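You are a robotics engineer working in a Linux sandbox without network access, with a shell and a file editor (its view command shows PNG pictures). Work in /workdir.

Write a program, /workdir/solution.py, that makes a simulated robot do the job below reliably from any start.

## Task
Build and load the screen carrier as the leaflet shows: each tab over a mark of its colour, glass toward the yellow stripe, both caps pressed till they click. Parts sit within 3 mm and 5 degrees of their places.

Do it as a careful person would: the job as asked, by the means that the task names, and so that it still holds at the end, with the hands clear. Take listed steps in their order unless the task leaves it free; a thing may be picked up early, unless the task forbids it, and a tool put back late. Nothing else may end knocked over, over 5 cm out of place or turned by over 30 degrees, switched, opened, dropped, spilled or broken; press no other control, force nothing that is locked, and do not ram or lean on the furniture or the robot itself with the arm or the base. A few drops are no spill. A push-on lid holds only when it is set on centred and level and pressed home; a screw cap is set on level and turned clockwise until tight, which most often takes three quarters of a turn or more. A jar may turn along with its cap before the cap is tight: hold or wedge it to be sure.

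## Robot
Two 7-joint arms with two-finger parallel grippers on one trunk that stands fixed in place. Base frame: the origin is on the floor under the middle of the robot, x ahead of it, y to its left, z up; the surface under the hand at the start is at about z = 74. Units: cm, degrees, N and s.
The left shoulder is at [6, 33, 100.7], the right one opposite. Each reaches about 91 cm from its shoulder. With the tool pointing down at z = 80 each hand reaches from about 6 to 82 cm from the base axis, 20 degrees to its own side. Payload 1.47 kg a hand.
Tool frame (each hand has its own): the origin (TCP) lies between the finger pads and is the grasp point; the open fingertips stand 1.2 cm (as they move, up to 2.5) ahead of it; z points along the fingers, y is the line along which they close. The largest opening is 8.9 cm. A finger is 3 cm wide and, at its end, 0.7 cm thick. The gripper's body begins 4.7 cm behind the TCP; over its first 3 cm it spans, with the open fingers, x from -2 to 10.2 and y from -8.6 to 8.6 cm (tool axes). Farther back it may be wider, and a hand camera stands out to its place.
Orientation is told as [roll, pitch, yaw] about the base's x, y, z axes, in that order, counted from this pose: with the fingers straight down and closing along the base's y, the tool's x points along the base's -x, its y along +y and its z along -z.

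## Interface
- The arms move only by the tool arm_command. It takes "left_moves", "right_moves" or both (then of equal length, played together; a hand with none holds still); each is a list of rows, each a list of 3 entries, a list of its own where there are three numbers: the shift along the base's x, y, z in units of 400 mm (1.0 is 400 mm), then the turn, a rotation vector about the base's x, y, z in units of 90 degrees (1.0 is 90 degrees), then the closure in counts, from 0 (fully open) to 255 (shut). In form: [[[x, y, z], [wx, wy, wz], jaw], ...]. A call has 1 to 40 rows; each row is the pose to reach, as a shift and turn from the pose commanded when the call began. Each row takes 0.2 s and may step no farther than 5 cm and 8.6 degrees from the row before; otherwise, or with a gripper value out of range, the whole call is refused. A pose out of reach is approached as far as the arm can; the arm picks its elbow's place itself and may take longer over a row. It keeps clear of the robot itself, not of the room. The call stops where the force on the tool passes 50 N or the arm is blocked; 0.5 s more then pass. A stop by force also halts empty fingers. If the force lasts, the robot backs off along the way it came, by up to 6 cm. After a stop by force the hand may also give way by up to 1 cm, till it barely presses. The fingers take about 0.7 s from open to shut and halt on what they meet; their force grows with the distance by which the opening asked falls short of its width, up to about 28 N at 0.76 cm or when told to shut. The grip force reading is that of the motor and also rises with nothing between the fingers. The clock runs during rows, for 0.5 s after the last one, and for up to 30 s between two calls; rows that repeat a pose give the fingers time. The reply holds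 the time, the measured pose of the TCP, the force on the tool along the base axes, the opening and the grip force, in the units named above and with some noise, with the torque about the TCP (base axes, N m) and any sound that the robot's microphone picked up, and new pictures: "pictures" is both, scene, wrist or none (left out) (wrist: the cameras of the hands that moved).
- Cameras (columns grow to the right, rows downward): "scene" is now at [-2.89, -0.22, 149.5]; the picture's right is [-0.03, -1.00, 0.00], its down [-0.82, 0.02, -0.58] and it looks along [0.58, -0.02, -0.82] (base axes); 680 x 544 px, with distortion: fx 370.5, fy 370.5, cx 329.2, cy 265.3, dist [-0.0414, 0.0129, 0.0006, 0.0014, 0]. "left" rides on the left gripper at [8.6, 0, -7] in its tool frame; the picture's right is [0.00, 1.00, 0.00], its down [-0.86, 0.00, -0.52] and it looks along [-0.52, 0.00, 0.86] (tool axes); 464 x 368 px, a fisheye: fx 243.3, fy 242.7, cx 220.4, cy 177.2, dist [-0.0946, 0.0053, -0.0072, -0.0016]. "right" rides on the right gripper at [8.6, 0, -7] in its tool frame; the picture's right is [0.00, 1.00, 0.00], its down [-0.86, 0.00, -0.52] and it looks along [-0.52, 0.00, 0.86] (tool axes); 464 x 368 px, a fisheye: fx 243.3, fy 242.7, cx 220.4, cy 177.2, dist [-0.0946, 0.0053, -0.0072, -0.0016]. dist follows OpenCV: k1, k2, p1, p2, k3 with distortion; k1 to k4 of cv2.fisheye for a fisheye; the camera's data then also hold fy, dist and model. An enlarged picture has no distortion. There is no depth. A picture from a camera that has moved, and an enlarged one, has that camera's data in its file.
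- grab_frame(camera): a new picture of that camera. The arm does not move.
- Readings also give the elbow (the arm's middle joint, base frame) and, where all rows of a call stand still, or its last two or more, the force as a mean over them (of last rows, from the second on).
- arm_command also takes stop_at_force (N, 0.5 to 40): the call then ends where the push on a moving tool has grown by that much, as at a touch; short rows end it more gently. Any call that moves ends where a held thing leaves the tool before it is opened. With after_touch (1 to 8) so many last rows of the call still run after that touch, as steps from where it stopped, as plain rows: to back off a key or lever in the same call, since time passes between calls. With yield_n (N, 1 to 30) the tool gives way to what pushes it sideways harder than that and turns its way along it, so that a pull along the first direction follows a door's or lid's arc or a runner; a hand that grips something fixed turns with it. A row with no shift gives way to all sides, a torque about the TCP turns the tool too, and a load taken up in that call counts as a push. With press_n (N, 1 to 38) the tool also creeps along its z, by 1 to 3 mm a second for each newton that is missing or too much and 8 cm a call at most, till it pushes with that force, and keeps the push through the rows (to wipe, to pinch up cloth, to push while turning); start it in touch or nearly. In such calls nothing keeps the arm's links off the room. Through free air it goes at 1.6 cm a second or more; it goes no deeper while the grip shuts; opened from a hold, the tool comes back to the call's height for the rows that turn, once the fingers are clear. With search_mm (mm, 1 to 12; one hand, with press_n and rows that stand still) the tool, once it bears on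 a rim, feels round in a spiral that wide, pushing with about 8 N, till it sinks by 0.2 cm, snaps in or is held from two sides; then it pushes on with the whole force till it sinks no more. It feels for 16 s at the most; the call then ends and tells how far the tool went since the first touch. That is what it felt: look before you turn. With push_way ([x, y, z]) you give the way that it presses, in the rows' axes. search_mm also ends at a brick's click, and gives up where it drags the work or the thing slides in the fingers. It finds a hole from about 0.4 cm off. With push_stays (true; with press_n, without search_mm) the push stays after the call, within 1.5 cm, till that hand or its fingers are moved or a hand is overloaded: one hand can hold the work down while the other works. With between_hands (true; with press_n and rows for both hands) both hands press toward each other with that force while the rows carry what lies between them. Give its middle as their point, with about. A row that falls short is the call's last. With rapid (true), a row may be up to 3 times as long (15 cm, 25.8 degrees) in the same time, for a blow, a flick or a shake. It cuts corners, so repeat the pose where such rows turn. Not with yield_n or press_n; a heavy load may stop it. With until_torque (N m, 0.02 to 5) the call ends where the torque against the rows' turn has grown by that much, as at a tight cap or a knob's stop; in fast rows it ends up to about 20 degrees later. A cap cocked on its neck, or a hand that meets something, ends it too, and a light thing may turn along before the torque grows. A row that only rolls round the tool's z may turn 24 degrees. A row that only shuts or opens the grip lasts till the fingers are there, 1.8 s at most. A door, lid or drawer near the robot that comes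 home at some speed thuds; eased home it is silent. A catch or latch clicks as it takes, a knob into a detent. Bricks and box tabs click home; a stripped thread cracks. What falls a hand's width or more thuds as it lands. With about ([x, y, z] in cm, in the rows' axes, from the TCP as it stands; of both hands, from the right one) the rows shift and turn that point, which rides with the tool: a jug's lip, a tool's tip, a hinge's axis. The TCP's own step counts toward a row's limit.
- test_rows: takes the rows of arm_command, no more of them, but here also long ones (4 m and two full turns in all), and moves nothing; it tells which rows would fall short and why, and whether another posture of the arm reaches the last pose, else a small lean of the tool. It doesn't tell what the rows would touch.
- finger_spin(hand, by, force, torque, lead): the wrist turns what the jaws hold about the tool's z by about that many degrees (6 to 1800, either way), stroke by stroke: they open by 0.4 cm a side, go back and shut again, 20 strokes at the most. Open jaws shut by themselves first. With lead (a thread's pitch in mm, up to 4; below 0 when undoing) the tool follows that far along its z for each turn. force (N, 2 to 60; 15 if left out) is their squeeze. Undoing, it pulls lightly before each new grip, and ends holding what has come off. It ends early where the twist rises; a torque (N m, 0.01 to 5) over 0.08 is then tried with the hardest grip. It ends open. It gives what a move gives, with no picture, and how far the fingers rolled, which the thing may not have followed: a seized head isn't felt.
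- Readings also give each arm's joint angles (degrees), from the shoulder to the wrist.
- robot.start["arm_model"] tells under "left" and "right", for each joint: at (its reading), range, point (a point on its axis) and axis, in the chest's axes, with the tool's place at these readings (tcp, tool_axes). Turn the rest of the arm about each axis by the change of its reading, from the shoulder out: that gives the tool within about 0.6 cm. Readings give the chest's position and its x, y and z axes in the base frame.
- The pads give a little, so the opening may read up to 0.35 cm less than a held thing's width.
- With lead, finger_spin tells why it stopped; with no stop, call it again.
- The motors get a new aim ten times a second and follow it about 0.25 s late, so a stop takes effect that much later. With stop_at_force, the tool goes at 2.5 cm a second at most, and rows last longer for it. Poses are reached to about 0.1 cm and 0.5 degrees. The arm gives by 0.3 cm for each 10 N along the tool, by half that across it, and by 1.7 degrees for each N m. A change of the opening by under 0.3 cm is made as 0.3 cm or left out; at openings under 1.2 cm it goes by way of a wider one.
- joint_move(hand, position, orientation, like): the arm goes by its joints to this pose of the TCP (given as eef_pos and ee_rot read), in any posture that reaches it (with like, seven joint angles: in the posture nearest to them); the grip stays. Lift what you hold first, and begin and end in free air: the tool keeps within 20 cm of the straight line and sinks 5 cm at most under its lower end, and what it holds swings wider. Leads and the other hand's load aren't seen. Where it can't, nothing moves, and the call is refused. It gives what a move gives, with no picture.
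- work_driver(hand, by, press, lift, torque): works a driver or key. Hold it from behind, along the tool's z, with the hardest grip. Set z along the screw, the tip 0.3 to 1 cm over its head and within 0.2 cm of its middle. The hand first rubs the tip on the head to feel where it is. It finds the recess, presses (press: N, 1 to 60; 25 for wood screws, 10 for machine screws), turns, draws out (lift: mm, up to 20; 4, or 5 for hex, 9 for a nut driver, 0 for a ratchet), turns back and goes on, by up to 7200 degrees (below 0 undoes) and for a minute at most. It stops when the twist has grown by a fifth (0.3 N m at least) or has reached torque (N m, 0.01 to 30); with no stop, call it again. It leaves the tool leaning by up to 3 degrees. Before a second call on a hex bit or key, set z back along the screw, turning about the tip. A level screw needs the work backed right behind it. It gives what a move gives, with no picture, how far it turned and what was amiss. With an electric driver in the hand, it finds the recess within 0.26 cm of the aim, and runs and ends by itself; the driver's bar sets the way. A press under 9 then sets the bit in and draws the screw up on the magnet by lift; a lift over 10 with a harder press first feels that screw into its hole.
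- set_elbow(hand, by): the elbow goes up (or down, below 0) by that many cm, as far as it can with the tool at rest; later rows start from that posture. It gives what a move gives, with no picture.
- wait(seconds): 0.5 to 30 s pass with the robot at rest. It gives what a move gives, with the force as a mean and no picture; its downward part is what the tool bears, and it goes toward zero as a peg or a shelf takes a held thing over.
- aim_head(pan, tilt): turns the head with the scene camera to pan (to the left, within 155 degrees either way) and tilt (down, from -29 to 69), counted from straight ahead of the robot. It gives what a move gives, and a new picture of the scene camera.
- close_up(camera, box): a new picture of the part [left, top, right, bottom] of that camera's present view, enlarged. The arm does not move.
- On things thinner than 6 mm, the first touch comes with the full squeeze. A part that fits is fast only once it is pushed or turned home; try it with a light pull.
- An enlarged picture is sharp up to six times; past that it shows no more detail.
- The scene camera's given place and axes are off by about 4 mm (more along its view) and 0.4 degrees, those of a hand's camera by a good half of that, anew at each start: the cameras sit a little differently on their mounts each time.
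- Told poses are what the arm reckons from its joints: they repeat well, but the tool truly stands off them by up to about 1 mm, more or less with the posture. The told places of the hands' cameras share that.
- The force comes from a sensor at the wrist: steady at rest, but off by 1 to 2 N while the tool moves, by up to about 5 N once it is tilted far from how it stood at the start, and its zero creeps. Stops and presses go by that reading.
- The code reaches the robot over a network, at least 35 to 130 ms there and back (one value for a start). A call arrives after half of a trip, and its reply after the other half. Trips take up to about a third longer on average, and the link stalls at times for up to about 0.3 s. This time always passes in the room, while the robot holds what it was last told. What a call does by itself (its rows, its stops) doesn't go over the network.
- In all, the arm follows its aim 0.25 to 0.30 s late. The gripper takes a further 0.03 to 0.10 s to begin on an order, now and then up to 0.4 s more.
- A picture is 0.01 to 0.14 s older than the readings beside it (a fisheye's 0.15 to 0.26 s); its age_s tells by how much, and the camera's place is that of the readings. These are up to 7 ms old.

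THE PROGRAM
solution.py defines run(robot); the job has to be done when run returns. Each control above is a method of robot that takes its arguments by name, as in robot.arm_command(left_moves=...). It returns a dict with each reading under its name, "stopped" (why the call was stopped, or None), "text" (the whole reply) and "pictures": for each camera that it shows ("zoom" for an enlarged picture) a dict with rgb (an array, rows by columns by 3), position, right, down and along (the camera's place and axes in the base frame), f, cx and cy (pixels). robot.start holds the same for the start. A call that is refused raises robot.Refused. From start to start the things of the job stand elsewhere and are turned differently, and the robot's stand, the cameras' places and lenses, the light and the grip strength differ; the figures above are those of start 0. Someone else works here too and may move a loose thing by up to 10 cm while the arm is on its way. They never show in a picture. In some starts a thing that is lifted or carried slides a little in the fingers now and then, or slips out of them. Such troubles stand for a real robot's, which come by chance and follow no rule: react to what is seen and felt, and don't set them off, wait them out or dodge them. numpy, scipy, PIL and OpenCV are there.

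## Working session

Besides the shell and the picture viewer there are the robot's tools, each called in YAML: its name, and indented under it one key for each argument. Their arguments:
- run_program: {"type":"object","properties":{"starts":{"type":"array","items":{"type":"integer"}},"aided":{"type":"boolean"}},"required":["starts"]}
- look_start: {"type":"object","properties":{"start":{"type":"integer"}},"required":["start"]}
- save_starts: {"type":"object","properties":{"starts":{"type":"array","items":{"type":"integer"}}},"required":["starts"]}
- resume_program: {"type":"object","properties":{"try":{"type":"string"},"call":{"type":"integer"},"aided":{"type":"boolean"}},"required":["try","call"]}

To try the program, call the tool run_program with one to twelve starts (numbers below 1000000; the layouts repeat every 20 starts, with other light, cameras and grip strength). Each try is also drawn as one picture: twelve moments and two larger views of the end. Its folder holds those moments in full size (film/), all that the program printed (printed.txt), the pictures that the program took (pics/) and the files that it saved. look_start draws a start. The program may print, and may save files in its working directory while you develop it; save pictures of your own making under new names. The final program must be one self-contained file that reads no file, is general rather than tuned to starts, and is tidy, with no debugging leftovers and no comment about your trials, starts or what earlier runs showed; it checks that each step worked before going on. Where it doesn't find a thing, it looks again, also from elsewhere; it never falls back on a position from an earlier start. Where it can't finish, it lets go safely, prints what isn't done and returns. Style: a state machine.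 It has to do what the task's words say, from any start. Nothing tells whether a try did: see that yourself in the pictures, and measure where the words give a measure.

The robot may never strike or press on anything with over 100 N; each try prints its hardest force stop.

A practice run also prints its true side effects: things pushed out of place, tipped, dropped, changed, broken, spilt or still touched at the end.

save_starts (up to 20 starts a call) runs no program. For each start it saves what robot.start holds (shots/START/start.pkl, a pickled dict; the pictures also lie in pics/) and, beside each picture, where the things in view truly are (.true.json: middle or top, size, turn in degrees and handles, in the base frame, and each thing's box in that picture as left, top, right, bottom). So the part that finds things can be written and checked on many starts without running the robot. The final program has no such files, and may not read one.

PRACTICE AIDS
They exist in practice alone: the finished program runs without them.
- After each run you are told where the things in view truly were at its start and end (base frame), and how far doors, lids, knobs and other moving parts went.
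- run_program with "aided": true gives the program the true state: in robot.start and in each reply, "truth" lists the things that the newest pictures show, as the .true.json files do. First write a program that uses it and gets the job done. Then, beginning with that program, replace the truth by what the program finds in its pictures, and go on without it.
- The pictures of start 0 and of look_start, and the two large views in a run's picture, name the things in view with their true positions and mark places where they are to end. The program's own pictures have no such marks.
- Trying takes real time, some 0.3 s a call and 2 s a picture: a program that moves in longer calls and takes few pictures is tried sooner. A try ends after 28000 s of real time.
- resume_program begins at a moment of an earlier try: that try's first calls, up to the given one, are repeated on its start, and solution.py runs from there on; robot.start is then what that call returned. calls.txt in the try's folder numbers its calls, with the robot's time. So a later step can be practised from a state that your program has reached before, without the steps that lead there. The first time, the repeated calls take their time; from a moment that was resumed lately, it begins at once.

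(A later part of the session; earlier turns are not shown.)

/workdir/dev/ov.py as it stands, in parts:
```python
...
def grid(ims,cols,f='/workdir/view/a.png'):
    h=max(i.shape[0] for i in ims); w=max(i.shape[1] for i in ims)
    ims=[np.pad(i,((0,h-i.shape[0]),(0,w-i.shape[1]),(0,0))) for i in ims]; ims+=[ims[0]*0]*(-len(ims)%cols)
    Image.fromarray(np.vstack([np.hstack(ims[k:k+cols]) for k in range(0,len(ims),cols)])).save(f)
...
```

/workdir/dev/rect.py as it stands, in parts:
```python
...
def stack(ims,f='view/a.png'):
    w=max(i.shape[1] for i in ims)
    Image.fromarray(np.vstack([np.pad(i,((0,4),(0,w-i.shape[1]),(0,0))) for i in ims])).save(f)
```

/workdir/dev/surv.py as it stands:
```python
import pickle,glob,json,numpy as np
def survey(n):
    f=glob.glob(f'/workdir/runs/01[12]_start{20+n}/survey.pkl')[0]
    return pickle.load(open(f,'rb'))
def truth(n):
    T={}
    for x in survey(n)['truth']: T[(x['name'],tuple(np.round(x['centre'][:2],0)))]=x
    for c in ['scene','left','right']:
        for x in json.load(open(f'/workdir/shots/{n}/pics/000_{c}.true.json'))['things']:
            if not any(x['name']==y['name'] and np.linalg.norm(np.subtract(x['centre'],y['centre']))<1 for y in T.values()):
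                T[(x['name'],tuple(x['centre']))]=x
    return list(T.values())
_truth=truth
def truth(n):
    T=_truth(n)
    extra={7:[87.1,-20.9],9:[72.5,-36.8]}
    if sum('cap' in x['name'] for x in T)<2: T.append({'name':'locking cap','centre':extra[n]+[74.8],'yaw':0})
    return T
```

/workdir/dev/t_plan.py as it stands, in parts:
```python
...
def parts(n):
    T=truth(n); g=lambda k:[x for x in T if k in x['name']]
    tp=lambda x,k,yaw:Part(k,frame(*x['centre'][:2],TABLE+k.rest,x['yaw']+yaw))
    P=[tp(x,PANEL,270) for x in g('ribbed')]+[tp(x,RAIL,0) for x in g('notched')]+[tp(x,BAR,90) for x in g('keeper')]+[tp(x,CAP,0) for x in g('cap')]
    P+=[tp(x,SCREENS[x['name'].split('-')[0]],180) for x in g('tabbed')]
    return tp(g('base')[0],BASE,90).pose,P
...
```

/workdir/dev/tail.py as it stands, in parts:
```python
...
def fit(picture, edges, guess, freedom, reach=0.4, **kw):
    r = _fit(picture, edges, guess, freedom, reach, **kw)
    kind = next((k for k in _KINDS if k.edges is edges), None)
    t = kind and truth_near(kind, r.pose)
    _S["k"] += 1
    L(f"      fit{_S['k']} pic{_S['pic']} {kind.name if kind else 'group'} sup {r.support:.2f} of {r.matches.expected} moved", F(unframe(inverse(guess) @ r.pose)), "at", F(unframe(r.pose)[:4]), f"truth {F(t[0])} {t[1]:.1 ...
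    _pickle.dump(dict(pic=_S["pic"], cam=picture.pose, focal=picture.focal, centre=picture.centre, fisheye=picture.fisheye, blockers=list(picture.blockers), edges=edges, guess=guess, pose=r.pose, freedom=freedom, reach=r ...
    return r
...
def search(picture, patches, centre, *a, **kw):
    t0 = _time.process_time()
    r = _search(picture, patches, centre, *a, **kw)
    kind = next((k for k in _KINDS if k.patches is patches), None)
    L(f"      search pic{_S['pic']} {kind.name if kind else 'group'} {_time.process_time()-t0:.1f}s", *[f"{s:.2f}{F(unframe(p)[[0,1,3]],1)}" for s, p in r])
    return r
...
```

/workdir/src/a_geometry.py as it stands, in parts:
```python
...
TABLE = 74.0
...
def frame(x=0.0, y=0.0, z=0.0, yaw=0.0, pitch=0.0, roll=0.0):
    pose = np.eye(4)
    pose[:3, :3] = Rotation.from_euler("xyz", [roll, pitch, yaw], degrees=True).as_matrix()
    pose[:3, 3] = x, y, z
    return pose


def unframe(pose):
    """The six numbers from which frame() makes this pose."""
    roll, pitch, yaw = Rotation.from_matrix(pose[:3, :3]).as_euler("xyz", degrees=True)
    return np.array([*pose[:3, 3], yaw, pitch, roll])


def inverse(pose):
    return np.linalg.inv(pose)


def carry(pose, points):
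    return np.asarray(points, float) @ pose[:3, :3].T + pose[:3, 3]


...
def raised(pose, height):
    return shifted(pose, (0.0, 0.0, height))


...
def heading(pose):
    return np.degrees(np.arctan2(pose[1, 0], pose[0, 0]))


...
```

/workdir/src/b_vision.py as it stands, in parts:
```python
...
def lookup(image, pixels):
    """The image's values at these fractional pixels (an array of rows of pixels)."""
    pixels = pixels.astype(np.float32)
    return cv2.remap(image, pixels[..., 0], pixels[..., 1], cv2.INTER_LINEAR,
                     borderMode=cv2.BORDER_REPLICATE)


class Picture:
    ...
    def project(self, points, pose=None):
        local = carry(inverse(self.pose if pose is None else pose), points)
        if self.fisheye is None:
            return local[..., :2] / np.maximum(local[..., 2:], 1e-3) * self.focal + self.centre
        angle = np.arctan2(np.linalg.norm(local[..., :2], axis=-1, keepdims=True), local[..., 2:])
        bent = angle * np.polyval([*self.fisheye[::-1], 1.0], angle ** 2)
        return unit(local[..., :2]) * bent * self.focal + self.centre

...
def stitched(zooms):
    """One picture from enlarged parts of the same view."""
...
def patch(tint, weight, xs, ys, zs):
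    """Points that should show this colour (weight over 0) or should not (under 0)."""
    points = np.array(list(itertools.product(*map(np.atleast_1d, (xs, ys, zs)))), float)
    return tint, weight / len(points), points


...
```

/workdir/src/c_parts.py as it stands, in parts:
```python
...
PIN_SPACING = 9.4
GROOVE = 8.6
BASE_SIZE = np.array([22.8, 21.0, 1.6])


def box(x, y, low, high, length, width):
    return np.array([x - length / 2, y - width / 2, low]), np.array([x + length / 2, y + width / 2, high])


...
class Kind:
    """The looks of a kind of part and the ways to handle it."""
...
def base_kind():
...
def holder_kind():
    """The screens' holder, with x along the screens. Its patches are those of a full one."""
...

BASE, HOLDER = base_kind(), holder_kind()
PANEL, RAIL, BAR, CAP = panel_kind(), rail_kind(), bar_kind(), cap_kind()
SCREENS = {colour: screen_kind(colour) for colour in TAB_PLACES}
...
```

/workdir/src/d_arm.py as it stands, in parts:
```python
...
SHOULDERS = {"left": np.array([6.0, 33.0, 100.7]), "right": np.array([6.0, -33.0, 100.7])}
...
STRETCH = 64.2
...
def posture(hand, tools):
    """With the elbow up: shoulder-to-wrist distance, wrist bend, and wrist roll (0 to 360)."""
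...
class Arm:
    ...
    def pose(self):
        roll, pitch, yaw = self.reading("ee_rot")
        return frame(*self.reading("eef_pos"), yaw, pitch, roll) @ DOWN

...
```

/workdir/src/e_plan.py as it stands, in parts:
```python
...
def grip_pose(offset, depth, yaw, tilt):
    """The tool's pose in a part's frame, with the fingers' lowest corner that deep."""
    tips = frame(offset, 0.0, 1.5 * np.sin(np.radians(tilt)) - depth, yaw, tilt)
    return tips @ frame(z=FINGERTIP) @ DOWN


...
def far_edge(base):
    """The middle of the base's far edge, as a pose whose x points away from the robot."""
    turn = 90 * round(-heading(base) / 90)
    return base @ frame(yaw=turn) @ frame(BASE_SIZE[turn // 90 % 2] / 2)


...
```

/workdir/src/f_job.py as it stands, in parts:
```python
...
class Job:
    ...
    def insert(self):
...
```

View /workdir/runs/014_start0/film.png

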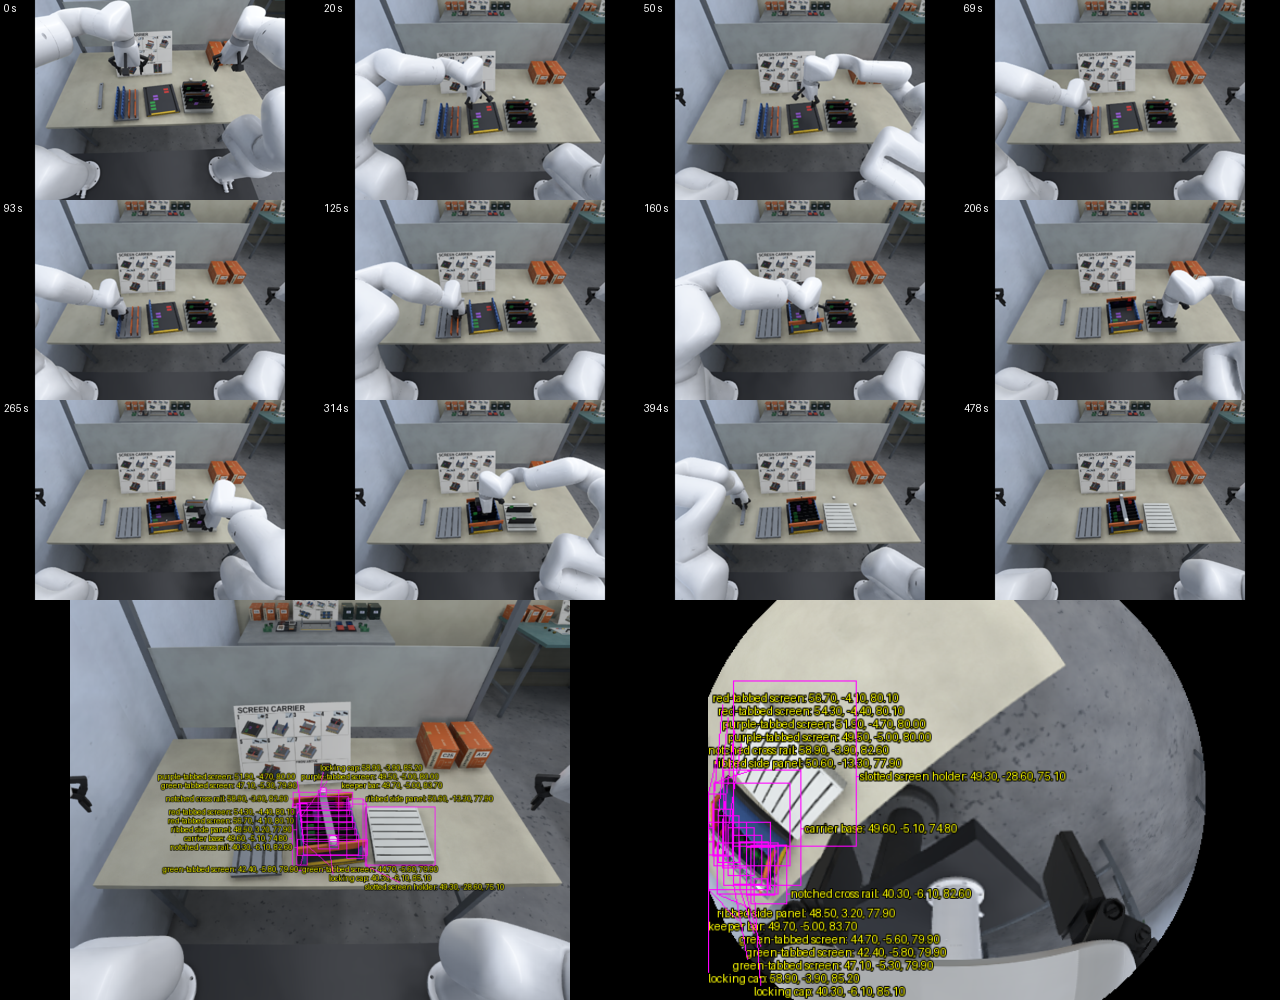

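```bash
cd /workdir && cat dev/t_plan.py; python - <<'E'
import sys; sys.path.insert(0,'dev')
from surv import *
for n in range(20):
    T=truth(n); b=[t for t in T if 'base' in t['name']][0]; l=[t for t in T if 'leaf' in t['name']]
    print(n,b['centre'],b['yaw']+90,b['foot_top_z'],[(x['centre'],x['size'],x['yaw'],x['tilt'],x['foot_top_z']) for x in l], sorted({t['name'] for t in T if not any(k in t['name'] for k in ('screen','cap','base','rail','panel','bar'))}))
E
grep -n "heard" -r runs/014_start0/log.txt | cut -c1-200
```

```text
import sys,time; sys.path.insert(0,'dev')
from surv import *; from mod import *
def parts(n):
    T=truth(n); g=lambda k:[x for x in T if k in x['name']]
    tp=lambda x,k,yaw:Part(k,frame(*x['centre'][:2],TABLE+k.rest,x['yaw']+yaw))
    P=[tp(x,PANEL,270) for x in g('ribbed')]+[tp(x,RAIL,0) for x in g('notched')]+[tp(x,BAR,90) for x in g('keeper')]+[tp(x,CAP,0) for x in g('cap')]
    P+=[tp(x,SCREENS[x['name'].split('-')[0]],180) for x in g('tabbed')]
    return tp(g('base')[0],BASE,90).pose,P
def evaluate(base,P,show=False):
    P=list(P); tot=0; out=''
    for st in leaflet_steps():
        c=[(plan_transfer(st.kind,p.pose,base@st.pose),p) for p in P if p.kind is st.kind]
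        pl,p=min(c,key=lambda c:c[0].cost); P.remove(p); tot+=pl.cost
        e=unframe(pl.seat_grip@DOWN)
        out+=f' {pl.hand[0]}{abs(e[4]):.0f}/{pl.cost:.1f}'
    return tot,out
if __name__=='__main__':
  for n in range(7,20):
    base,P=parts(n); t0=time.time()
    sc=[p for p in P if 'screen' in p.kind.name]
    drag=0
    while max(plan_transfer(p.kind,p.pose,frame(50,-10,83,0)).cost for p in sc)>IMPOSSIBLE:
        drag+=.5
        for p in sc: p.pose=shifted(p.pose,(-.5,0,0))
    R=[(evaluate(shifted(base,(-d,0,0)),P),d) for d in range(0,19,1)]
    feas=[d for (t,o),d in R if t<IMPOSSIBLE]
    (t,o),d=min(R,key=lambda r:r[0][0]+.4*r[1]+3*(r[1]>0))
    print(n,'drag',drag,'first',feas[:1],'best',d,f'{t:.1f}',o)
0 [49.6, -5.1, 74.8] 7.0 [74.0, 75.6] [] []
1 [58.9, -8.3, 74.8] 2.0 [74.0, 75.6] [] []
2 [58.1, 4.1, 74.8] 181.0 [74.0, 75.6] [] []
3 [58.3, -10.0, 74.8] 0.0 [74.0, 75.6] [] []
4 [56.5, -5.2, 74.8] 15.0 [74.0, 75.6] [] []
5 [58.6, -1.2, 74.8] -13.0 [74.0, 75.6] [] []
6 [55.2, -6.8, 74.8] 192.0 [74.0, 75.6] [] []
7 [60.4, 9.3, 74.8] 88.0 [74.0, 75.6] [] []
8 [67.1, 1.0, 74.8] -9.0 [74.0, 75.6] [] []
9 [59.2, 5.0, 74.8] -1.0 [74.0, 75.6] [] []
10 [68.7, 2.7, 74.8] 7.0 [74.0, 75.6] [] []
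11 [65.8, -4.4, 74.8] 16.0 [74.0, 75.6] [] []
12 [65.4, 11.5, 74.8] 261.0 [74.0, 75.6] [] []
13 [49.3, -4.8, 74.8] 269.0 [74.0, 75.6] [] []
14 [65.8, -2.2, 74.8] 5.0 [74.0, 75.6] [] []
15 [58.6, 4.9, 74.8] -2.0 [74.0, 75.6] [] []
16 [70.3, -6.6, 74.8] 183.0 [74.0, 75.6] [] []
17 [49.1, 2.0, 74.8] 261.0 [74.0, 75.6] [] []
18 [53.8, 10.0, 74.8] 179.0 [74.0, 75.6] [] []
19 [53.8, -0.8, 74.8] 90.0 [74.0, 75.6] [] []
490:    #274 t467 r n4 [40.45 -6.15 86.76] [-0.6 -0.1 97.3] F [-4.5 -3.8 25.3] M [0.02 0.21 0.00] o 2.16 {'stop_at_force': 35.0}  ['heard: snap']
```

```bash
cd /workdir && python - <<'E'
import sys; sys.path.insert(0,'dev')
from surv import *; from ov import *
ims=[]
for n in (2,10,12,16,17,7):
    p=stitched(survey(n)['zooms']); im=p.rgb.astype(np.uint8); ims.append(cv2.resize(im,None,fx=1000/im.shape[1],fy=1000/im.shape[1],interpolation=cv2.INTER_AREA))
grid(ims,2)
E
```

```text
(no output)
```

View /workdir/view/a.png

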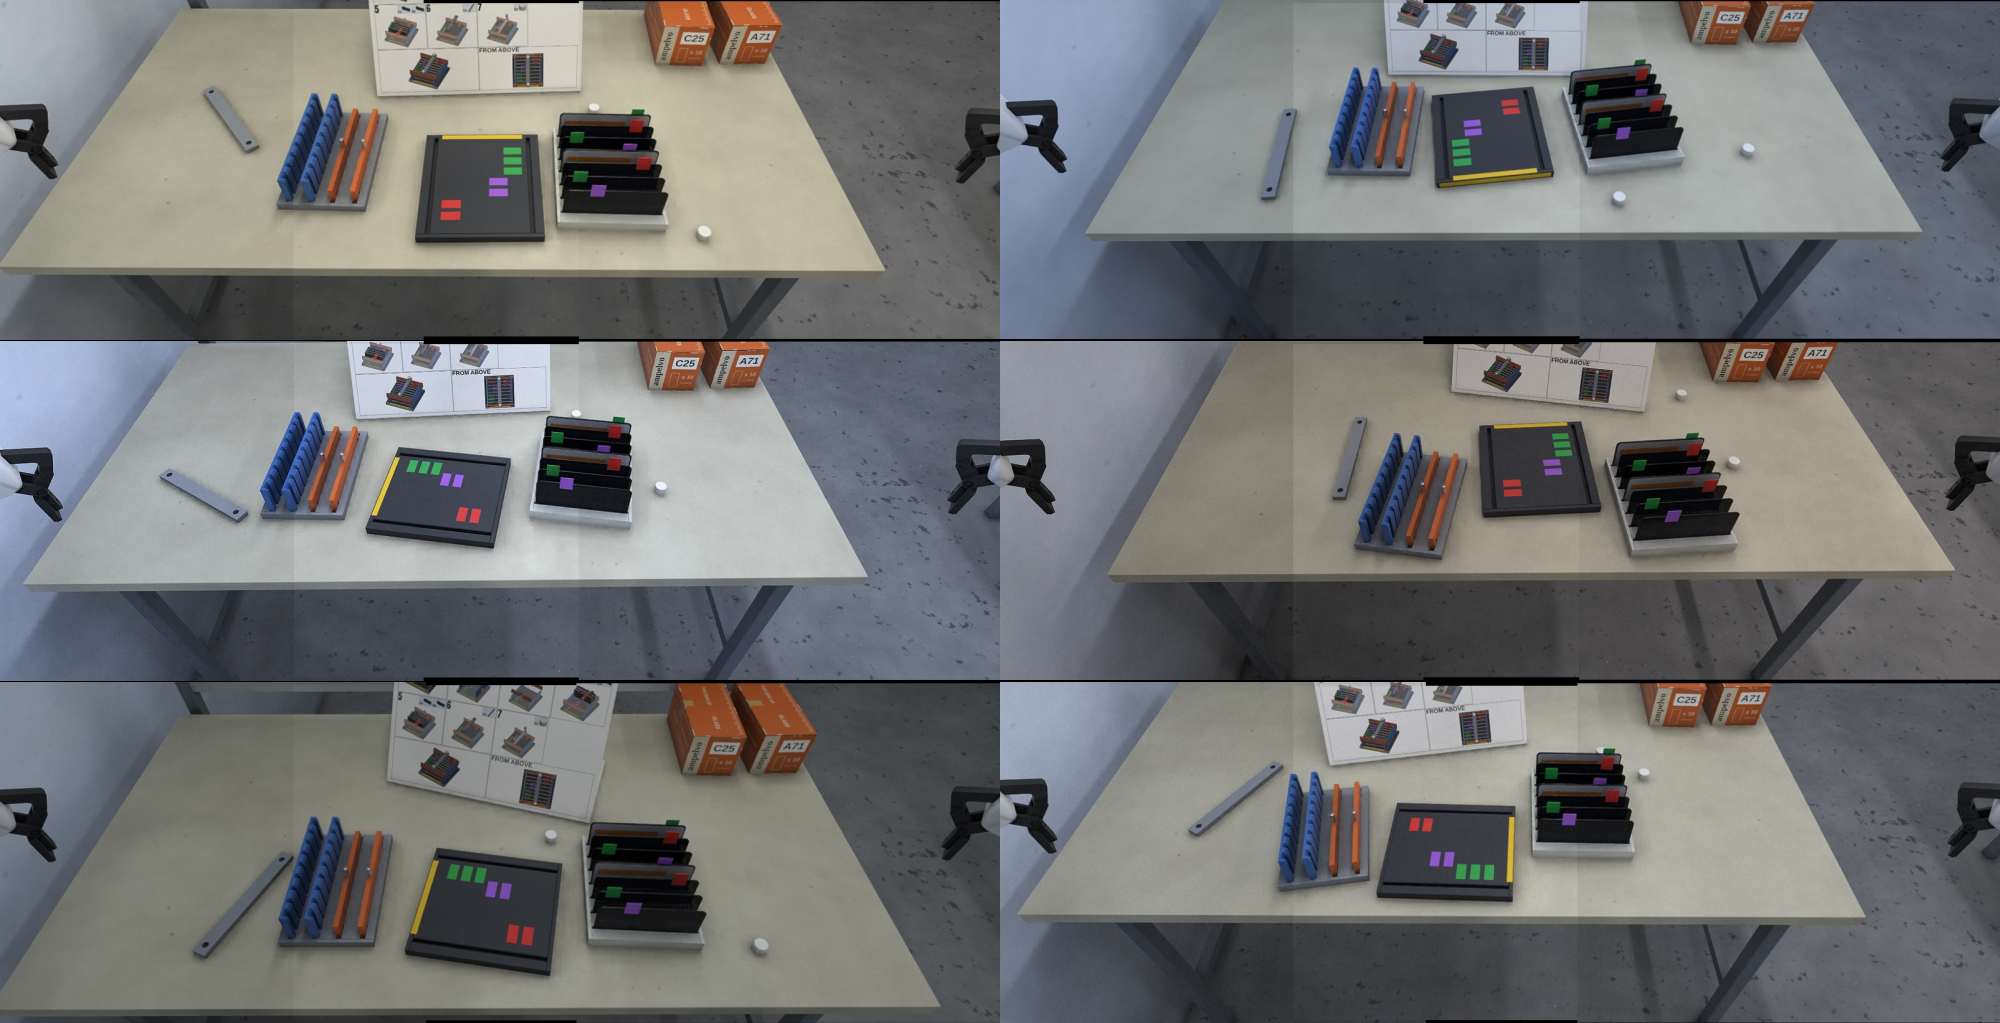

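```bash
cd /workdir && python - <<'E'
import sys; sys.path.insert(0,'dev')
from t_plan import *; from ov import grid
def corrected(n):
    base,P=parts(n); pic=stitched(survey(n)['zooms'])
    seen=search(pic,BASE.patches,np.array([62,0,74]),(30,40),np.arange(0,360,3),.4)[0][1]
    seen=fit(pic,BASE.edges,seen,(1,1,0,3,0,0),.8).pose
    pic.pose=base@inverse(seen)@pic.pose
    return pic
pic=corrected(0)
ims=[]
for lean in (15,20):
    mid=frame(82.4,6.0,87.3,4,lean)
    s=20; ys=np.arange(25,-25,-1/s); zs=np.arange(16,-16,-1/s)
    Y,Z=np.meshgrid(ys,zs); P=carry(mid,np.stack([0*Y,Y,Z],-1))
    im=lookup(pic.rgb,pic.project(P)).astype(np.uint8)
    for y in range(-25,25,5): cv2.line(im,((25-y)*s,0),((25-y)*s,640),(255,255,0),1); cv2.putText(im,str(y),((25-y)*s+2,14),0,.5,(255,0,0),1)
    for z in range(-15,16,5): cv2.line(im,(0,(16-z)*s),(1000,(16-z)*s),(255,255,0),1); cv2.putText(im,str(z),(2,(16-z)*s-2),0,.5,(255,0,0),1)
    ims.append(im)
grid(ims,2)
E
```

```text
(no output)
```

View /workdir/view/a.png

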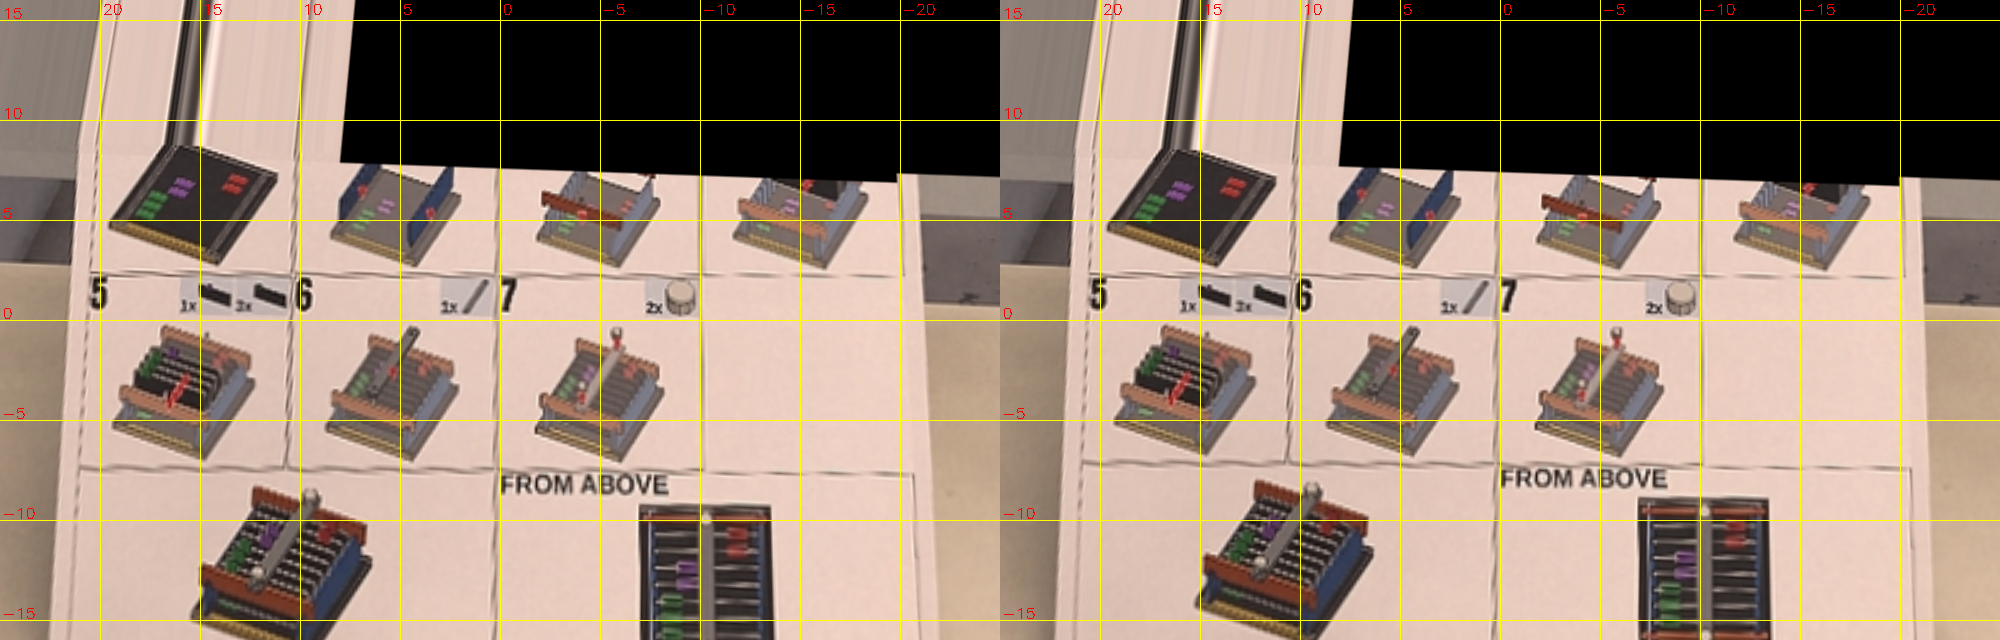

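```bash
cd /workdir && cat >> dev/t_plan.py <<'E'
def corrected(n):
    base,P=parts(n); pic=stitched(survey(n)['zooms'])
    seen=search(pic,BASE.patches,np.array([62,0,74]),(30,40),np.arange(0,360,3),.4)[0][1]
    seen=fit(pic,BASE.edges,seen,(1,1,0,3,0,0),.8).pose
    pic.pose=base@inverse(seen)@pic.pose
    return pic
E
python - <<'E'
import sys; sys.path.insert(0,'dev')
from t_plan import *; from ov import grid
pic=corrected(0)
ims=[]
for lean in (35,45):
    foot=frame(82.4,6.0,87.3,4,lean)@frame(z=-13.3/np.cos(np.radians(lean))); print(unframe(foot))
    s=20; ys=np.arange(25,-25,-1/s); zs=np.arange(26,-4,-1/s)
    Y,Z=np.meshgrid(ys,zs); P=carry(foot,np.stack([0*Y,Y,Z],-1))
    im=lookup(pic.rgb,pic.project(P)).astype(np.uint8)
    for y in range(-25,25,5): cv2.line(im,((25-y)*s,0),((25-y)*s,640),(255,255,0),1); cv2.putText(im,str(y),((25-y)*s+2,14),0,.5,(255,0,0),1)
    for z in range(0,26,5): cv2.line(im,(0,(26-z)*s),(1000,(26-z)*s),(255,255,0),1); cv2.putText(im,str(z),(2,(26-z)*s-2),0,.5,(255,0,0),1)
    ims.append(im)
grid(ims,2)
E
```

```text
[73.10992516  5.35037468 74.          4.         35.          0.        ]
[69.13239813  5.0722389  74.          4.         45.          0.        ]
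```

View /workdir/view/a.png

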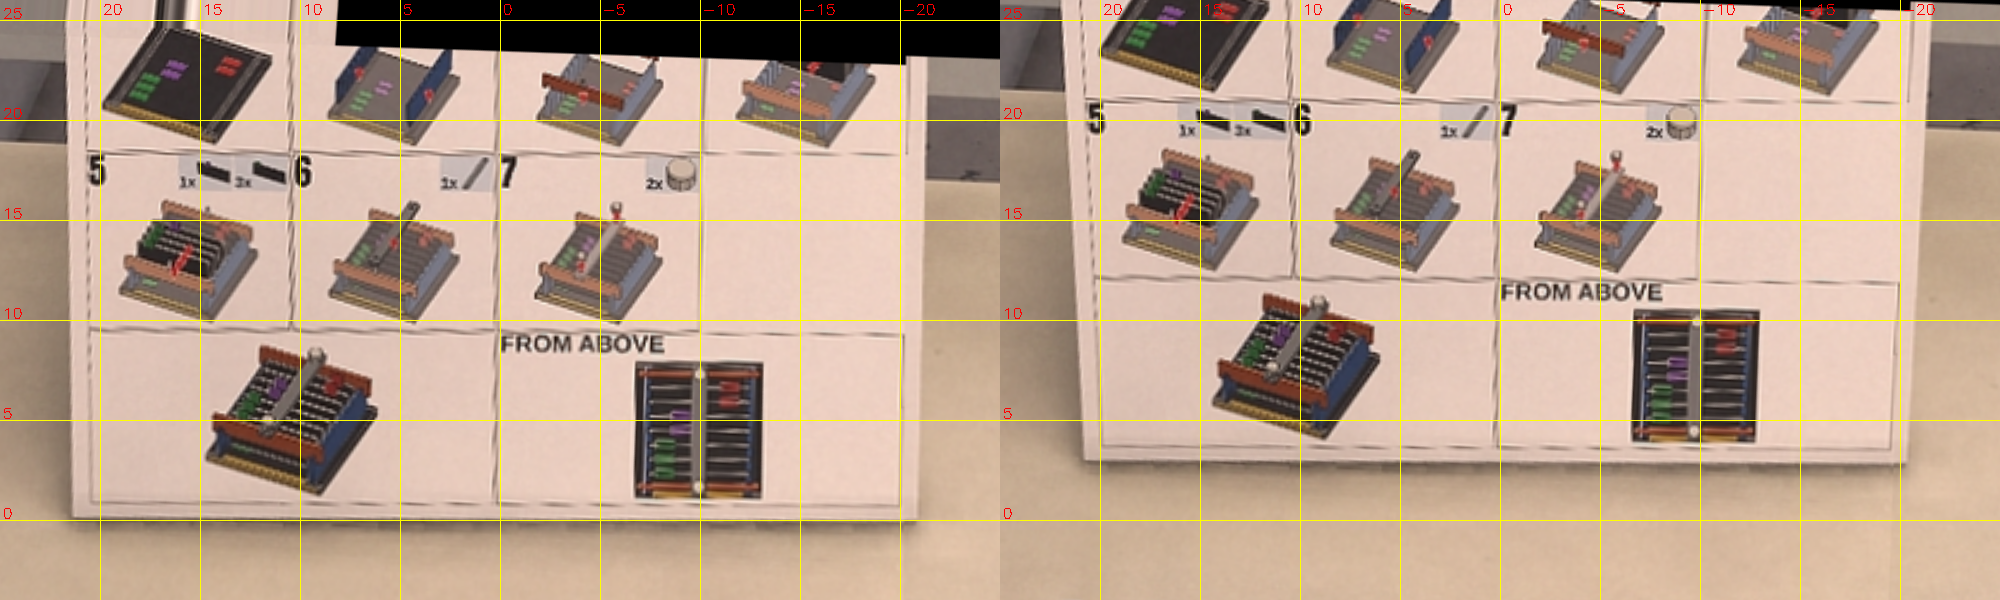

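```bash
cd /workdir && python - <<'E'
s=open('src/c_parts.py').read()
s=s.replace('''BASE, HOLDER = base_kind(), holder_kind()
''','''def leaflet_kind():
    """The leaflet's board, told by the two large drawings at its foot. It leans back."""
    def drawn(weight, ys, heights):
        tint, weight, points = patch("dark", weight, 0.0, ys, heights)
        return tint, weight, carry(LEAFLET_LEAN, points).round(2)

    patches = [drawn(2.0, (-12.5, -11.0, -9.0, -7.5, 9.0, 10.5), (2.2, 4.0, 6.0)),
               drawn(-1.0, (-18.0, -14.2, -5.8, -2.0, 2.0, 5.0, 15.5, 18.0), (2.2, 4.0, 6.0)),
               drawn(-0.5, (-12.5, -7.5, 9.0, 12.0), (0.5, -1.5))]
    return Kind("leaflet", (0.0, 42.0, 0.0), 0.0, patches, np.zeros((0, 13)), [box(5.0, 0, 0, 33.0, 10.0, 42.0)])


BASE, HOLDER, LEAFLET = base_kind(), holder_kind(), leaflet_kind()
''')
s=s.replace("GROOVE = 8.6\n","GROOVE = 8.6\nLEAFLET_LEAN = frame(pitch=35.0)\n")
open('src/c_parts.py','w').write(s)
E
python - <<'E'
import sys; sys.path.insert(0,'/workdir/dev')
from t_plan import *
for n in range(20):
    pic=corrected(n); base,P=parts(n)
    r=search(pic,LEAFLET.patches,(80,0,TABLE),(22,30),np.arange(-30,31,2),.4,2,(5,5))
    out=' '.join(f'{s:.2f}({p[0,3]:.1f},{p[1,3]:.1f},{heading(p):.0f})' for s,p in r)
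    L=r[0][1]
    caps=[tuple(carry(inverse(L),p.pose[:3,3])[:2].round(1).tolist()) for p in P if p.kind is CAP]
    edge_=carry(inverse(L),far_edge(base)[:3,3])[0]
    ex=[]
    for p in sorted([p for p in P if 'screen' in p.kind.name],key=lambda p:-p.pose[0,3])[:3]:
        e=lambda h:min(posture(hand,raised(p.pose@grip_pose(o,1.7,y,t),h))[0]-STRETCH for hand in SHOULDERS for o,y,t in p.kind.grips if t==0)
        ex.append(f'{e(0):.1f}/{e(2):.1f}/{e(9.2):.1f}')
    print(n,out,caps,f'{edge_:.1f}',ex)
E
```

```text
0 0.74(73.2,5.2,0) 0.45(58.0,7.6,-30) [(-13.6, -47.8), (-6.8, -33.9)] -12.3 ['-19.3/-18.9/-17.0', '-22.1/-21.8/-19.7', '-25.0/-24.6/-22.4']
1 0.84(78.8,1.2,-18) 0.73(60.0,9.6,-16) [(-20.5, -58.8), (-6.7, -50.5)] -5.3 ['-15.7/-15.3/-13.6', '-18.4/-18.1/-16.2', '-21.3/-20.9/-18.9']
2 0.76(82.4,5.2,0) 0.61(58.0,-11.2,-28) [(-34.4, -37.8), (-5.2, -23.0)] -12.9 ['-7.6/-7.4/-5.8', '-10.4/-10.1/-8.5', '-13.2/-12.9/-11.2']
3 0.85(79.2,-9.2,-14) 0.68(60.4,7.6,-18) [(2.5, -35.8), (-26.0, -38.5)] -9.0 ['-8.3/-8.0/-6.4', '-11.1/-10.8/-9.2', '-14.0/-13.7/-12.0']
4 0.82(78.4,-1.6,-4) 0.74(72.8,-17.6,-30) [(-34.6, -46.6), (-36.8, -27.5)] -10.8 ['-7.7/-7.4/-5.9', '-10.6/-10.3/-8.7', '-13.5/-13.2/-11.4']
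5 0.86(76.4,9.2,-10) 0.70(62.0,14.0,4) [(-23.4, -36.2), (-22.5, -44.6)] -4.3 ['-7.1/-6.8/-5.3', '-9.9/-9.6/-8.0', '-12.7/-12.4/-10.7']
6 0.81(79.2,1.2,-18) 0.79(71.2,-18.4,-28) [(-6.0, -63.9), (-23.4, -37.9)] -10.5 ['-8.9/-8.6/-7.1', '-11.8/-11.5/-9.8', '-14.7/-14.4/-12.6']
7 0.81(88.0,15.2,6) 0.77(58.4,-6.8,12) [(-12.2, -42.9), (-4.7, -35.8)] -17.7 ['2.7/3.0/4.3', '-0.1/0.2/1.5', '-2.9/-2.6/-1.2']
8 0.80(91.6,-0.4,0) 0.64(58.8,-16.4,-8) [(-30.2, -41.1), (-41.2, -22.1)] -13.2 ['-1.4/-1.2/0.2', '-4.2/-3.9/-2.5', '-7.1/-6.8/-5.3']
9 0.89(78.8,6.0,0) 0.64(62.4,22.4,-20) [(-6.3, -42.8), (-26.0, -42.5)] -8.2 ['-9.9/-9.6/-8.0', '-12.5/-12.2/-10.5', '-15.1/-14.8/-13.1']
10 0.80(86.8,2.8,0) 0.78(59.2,-16.8,16) [(-33.7, -22.8), (-22.6, -48.4)] -6.8 ['2.9/3.2/4.5', '0.1/0.4/1.7', '-2.8/-2.5/-1.1']
11 0.84(58.4,12.0,20) 0.80(65.2,13.6,-16) [(-5.4, -58.7), (-17.1, -41.5)] 12.7 ['2.2/2.4/3.7', '-0.7/-0.5/0.9', '-3.6/-3.3/-1.9']
12 0.86(88.8,10.8,0) 0.73(59.2,-8.4,2) [(-1.3, -26.4), (-22.6, -40.2)] -13.0 ['1.4/1.6/3.0', '-1.3/-1.1/0.3', '-3.9/-3.7/-2.2']
13 0.72(98.4,24.0,12) 0.66(66.8,-2.4,-10) [(-42.4, -45.9), (-65.1, -56.5)] -43.8 ['-28.4/-28.0/-25.6', '-31.3/-30.8/-28.2', '-34.1/-33.6/-30.8']
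14 0.82(83.2,13.2,-6) 0.76(59.2,14.4,20) [(-12.2, -59.5), (-21.5, -58.1)] -4.5 ['-3.1/-2.8/-1.4', '-6.0/-5.7/-4.2', '-8.9/-8.6/-7.0']
15 0.74(79.2,13.2,-14) 0.64(60.0,19.2,6) [(7.3, -39.8), (7.5, -48.2)] -6.8 ['-11.2/-10.9/-9.3', '-13.8/-13.5/-11.8', '-16.5/-16.2/-14.4']
16 0.95(91.2,-10.4,-10) 0.68(61.6,11.2,-28) [(-14.1, -37.2), (5.4, -28.3)] -10.1 ['-7.6/-7.3/-5.7', '-10.4/-10.1/-8.4', '-13.2/-12.9/-11.2']
17 0.90(74.4,3.2,-18) 0.56(83.2,22.4,-28) [(-5.6, -15.1), (-17.8, -52.1)] -13.3 ['-15.9/-15.5/-13.7', '-18.7/-18.3/-16.4', '-21.5/-21.1/-19.1']
18 0.79(78.4,7.2,6) 0.65(58.0,26.8,-30) [(-35.3, -13.0), (-26.5, -43.9)] -12.9 ['-5.8/-5.5/-4.0', '-8.6/-8.3/-6.7', '-11.5/-11.2/-9.5']
19 0.64(58.8,17.6,-30) 0.61(82.8,-8.8,0) [(39.4, -46.9), (20.0, -51.7)] 14.0 ['-3.0/-2.8/-1.3', '-5.9/-5.6/-4.1', '-8.8/-8.5/-6.9']
```

```bash
cd /workdir && python - <<'E'
s=open('src/c_parts.py').read()
old=s[s.index('''    """The leaflet's board'''):s.index('''    return Kind("leaflet"''')]
new='''    """The leaflet's board, told by the two large drawings at its foot. It leans back."""
    paper = (-18.0, -14.2, -5.8, -2.0, 2.0, 5.0, 15.5, 18.0)
    patches = [patch("dark", 2.0, 0.0, (-12.5, -11.0, -9.0, -7.5, 9.0, 10.5), (2.2, 4.0, 6.0)),
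               patch("dark", -2.0, 0.0, paper, (2.2, 4.0, 6.0)),
               patch("table", -2.0, 0.0, paper, (0.6, 4.0, 6.0)),
               patch("table", 1.0, 0.0, paper, -1.5)]
    patches = [(tint, weight, carry(LEAFLET_LEAN, points).round(2)) for tint, weight, points in patches]
'''
s=s.replace(old,new)
open('src/c_parts.py','w').write(s)
E
python - <<'E'
import sys; sys.path.insert(0,'/workdir/dev')
from t_plan import *
for n in range(20):
    pic=corrected(n); base,P=parts(n)
    r=search(pic,LEAFLET.patches,(base[0,3]+28,0,TABLE),(16,30),np.arange(-30,31,2),.4,2,(5,5))
    out=' '.join(f'{s:.2f}({p[0,3]:.1f},{p[1,3]:.1f},{heading(p):.0f})' for s,p in r)
    L=r[0][1]
    edge_=carry(inverse(L),far_edge(base)[:3,3])[0]
    print(n,out,f'{edge_:.1f}')
E
```

```text
0 0.76(74.0,5.2,0) 0.40(79.2,5.2,-30) -13.1
1 0.79(80.1,1.6,-14) 0.42(86.9,20.8,-28) -7.2
2 0.73(83.3,4.8,0) 0.43(88.5,5.2,-20) -13.8
3 0.78(79.9,-9.2,-12) 0.44(72.7,-25.2,-28) -9.8
4 0.80(78.1,-1.2,-8) 0.52(72.9,-18.0,-26) -10.3
5 0.85(77.4,9.2,-4) 0.46(84.2,28.8,-28) -6.8
6 0.74(79.2,1.2,-18) 0.50(71.2,-18.4,-28) -10.5
7 0.77(88.8,15.2,8) 0.45(94.0,16.0,-18) -18.6
8 0.71(92.7,-0.4,0) 0.41(97.9,-0.4,-10) -14.3
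9 0.85(80.0,6.4,0) 0.45(85.6,26.8,-28) -9.4
10 0.78(88.3,3.6,0) 0.47(82.3,-13.2,-26) -8.3
11 0.69(87.4,3.6,-10) 0.50(81.8,-16.0,-22) -9.6
12 0.76(89.8,10.4,0) 0.45(95.0,10.8,-28) -14.0
13 0.70(68.1,-2.4,-12) 0.39(92.5,24.8,-22) -7.6
14 0.80(84.6,13.2,-6) 0.44(89.8,12.8,-28) -5.9
15 0.74(80.2,13.2,-14) 0.41(71.4,-6.0,-30) -7.8
16 0.82(92.3,-10.4,-8) 0.50(99.1,9.6,-28) -11.1
17 0.81(75.5,3.2,-20) 0.44(83.9,22.0,-28) -14.1
18 0.78(79.8,6.8,12) 0.44(85.8,8.0,-20) -13.7
19 0.64(83.0,-8.8,-2) 0.45(77.0,-8.4,-30) -19.0
```

```bash
cd /workdir && cut -c1-200 runs/010_start10/printed.txt | head -20; grep -A3 "right grip\|drag" runs/009_start10/printed.txt | cut -c1-220 | head -14
```

```text
               t=5.8 right p=[40.02, -50.06, 104.94] r=[-0.2, -0.2, -179.9] F=[0.3, 0.1, -0.1] M=[-0.02, 0.05, 0.0] o=8.89 g=0.0 j=[21.4, -25.7, -39.2, 121.8, -16.0, 79.3, -11.9] stop=None
[[ 0.85957018  0.12186934  0.49627308]
 [ 0.10554195 -0.99254615  0.06093467]
 [ 0.5         0.         -0.8660254 ]]
above          t=14.0 left p=[79.51, 4.33, 86.78] r=[0.1, 29.9, -172.8] F=[0.0, 0.1, 0.2] M=[-0.02, 0.05, 0.02] o=6.8 g=0.1 j=[32.1, 56.4, -14.0, 59.8, -7.1, 39.5, 38.5] stop=None
above          t=15.3 left p=[82.59, 4.47, 79.61] r=[0.1, 29.8, -172.8] F=[-0.8, 0.2, 0.4] M=[-0.03, -0.02, 0.01] o=6.8 g=0.1 j=[28.1, 73.8, -12.9, 39.2, -5.8, 42.4, 37.9] stop=None
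down           t=17.3 left p=[82.61, 4.33, 76.78] r=[0.1, 29.9, -172.8] F=[-0.1, -0.1, 0.2] M=[0.0, 0.05, 0.04] o=6.8 g=0.0 j=[27.8, 78.0, -13.0, 36.2, -5.8, 41.2, 38.6] stop=None
pull           t=18.6 left p=[80.73, 4.23, 76.95] r=[0.1, 30.2, -172.9] F=[2.8, 1.7, 1.1] M=[-0.02, -0.01, -0.01] o=6.8 g=0.1 j=[30.8, 69.3, -14.1, 52.7, -6.9, 33.6, 40.7] stop=None
pull           t=20.0 left p=[78.91, 4.01, 77.18] r=[0.2, 30.4, -172.8] F=[4.1, 1.4, 2.5] M=[-0.01, 0.04, -0.05] o=6.8 g=0.2 j=[33.2, 64.1, -15.3, 62.4, -7.6, 29.4, 42.5] stop=None
pull           t=21.4 left p=[76.97, 3.74, 77.33] r=[0.3, 30.6, -172.8] F=[5.5, 0.7, 4.5] M=[-0.02, -0.04, 0.03] o=6.8 g=0.3 j=[36.8, 60.3, -18.1, 70.3, -5.8, 25.9, 42.8] stop=None
pull           t=22.7 left p=[75.14, 3.57, 77.45] r=[0.4, 30.8, -172.5] F=[6.8, 1.2, 5.4] M=[-0.01, -0.09, 0.08] o=6.8 g=0.1 j=[39.3, 56.9, -19.4, 77.1, -6.4, 22.9, 44.7] stop=None
pull           t=24.1 left p=[73.16, 3.33, 77.53] r=[0.4, 30.8, -172.6] F=[7.6, 1.1, 5.8] M=[-0.04, -0.04, -0.02] o=6.8 g=0.1 j=[42.0, 53.8, -20.7, 83.2, -7.1, 20.4, 46.4] stop=None
pull           t=25.5 left p=[71.27, 3.07, 77.62] r=[0.5, 30.9, -172.6] F=[8.4, 1.0, 5.6] M=[-0.04, -0.14, 0.01] o=6.8 g=0.5 j=[44.7, 51.2, -22.2, 88.6, -7.7, 18.3, 48.2] stop=None
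[{'name': 'carrier base', 'centre': [59.4, 1.4, 74.8], 'size': [21.0, 22.8, 1.6], 'yaw': -83.0, 'tilt': 0, 'foot_top_z': [74.0, 75.6]}]
drag           t=38.8 right p=[61.64, -23.88, 81.25] r=[-1.0, 0.0, 98.0] F=[5.7, 0.5, 0.4] M=[0.07, -0.27, -0.02] o=0.29 g=24.7 j=[23.5, 29.0, -15.8, 106.0, 10.7, 45.5, 84.2] stop=None
drag           t=40.4 right p=[60.69, -24.03, 81.22] r=[-1.0, 0.0, 98.1] F=[5.8, 0.8, 0.1] M=[-0.01, -0.2, 0.01] o=0.29 g=24.5 j=[24.0, 27.4, -16.0, 108.5, 10.4, 44.5, 84.3] stop=None
drag           t=42.0 right p=[59.63, -24.15, 81.26] r=[-0.9, -0.1, 98.0] F=[5.7, 0.9, 0.3] M=[0.0, -0.23, 0.01] o=0.29 g=24.6 j=[24.3, 25.7, -16.2, 111.2, 10.1, 43.5, 84.4] stop=None
drag           t=43.5 right p=[58.61, -24.29, 81.22] r=[-0.9, -0.1, 98.0] F=[5.5, 0.7, 0.0] M=[0.02, -0.23, -0.01] o=0.29 g=24.6 j=[24.8, 24.0, -16.4, 113.8, 9.8, 42.5, 84.6] stop=None
[('green-tabbed screen', [70.3, -22.7, 78.9], -82.0, 0), ('green-tabbed screen', [61.7, -23.9, 78.9], -82.0, 0), ('green-tabbed screen', [76.1, -21.9, 78.9], 98.0, 0), ('purple-tabbed screen', [58.7, -24.4, 79.0], -82.0,
reach 74       t=49.2 right p=[74.0, -33.0, 90.0] r=[0.0, -0.1, 98.0] F=[0.0, 0.0, 0.0] M=[0.0, 0.0, 0.0] o=1.67 g=0.1 j=[9.0, 49.2, -17.0, 57.1, 13.3, 75.4, 76.3] stop=None
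reach 76       t=50.4 right p=[75.99, -33.04, 90.02] r=[0.0, -0.1, 98.0] F=[0.0, 0.1, -0.1] M=[-0.01, 0.0, -0.01] o=1.67 g=0.0 j=[6.2, 57.5, -16.1, 42.0, 13.8, 81.8, 77.4] stop=None
```

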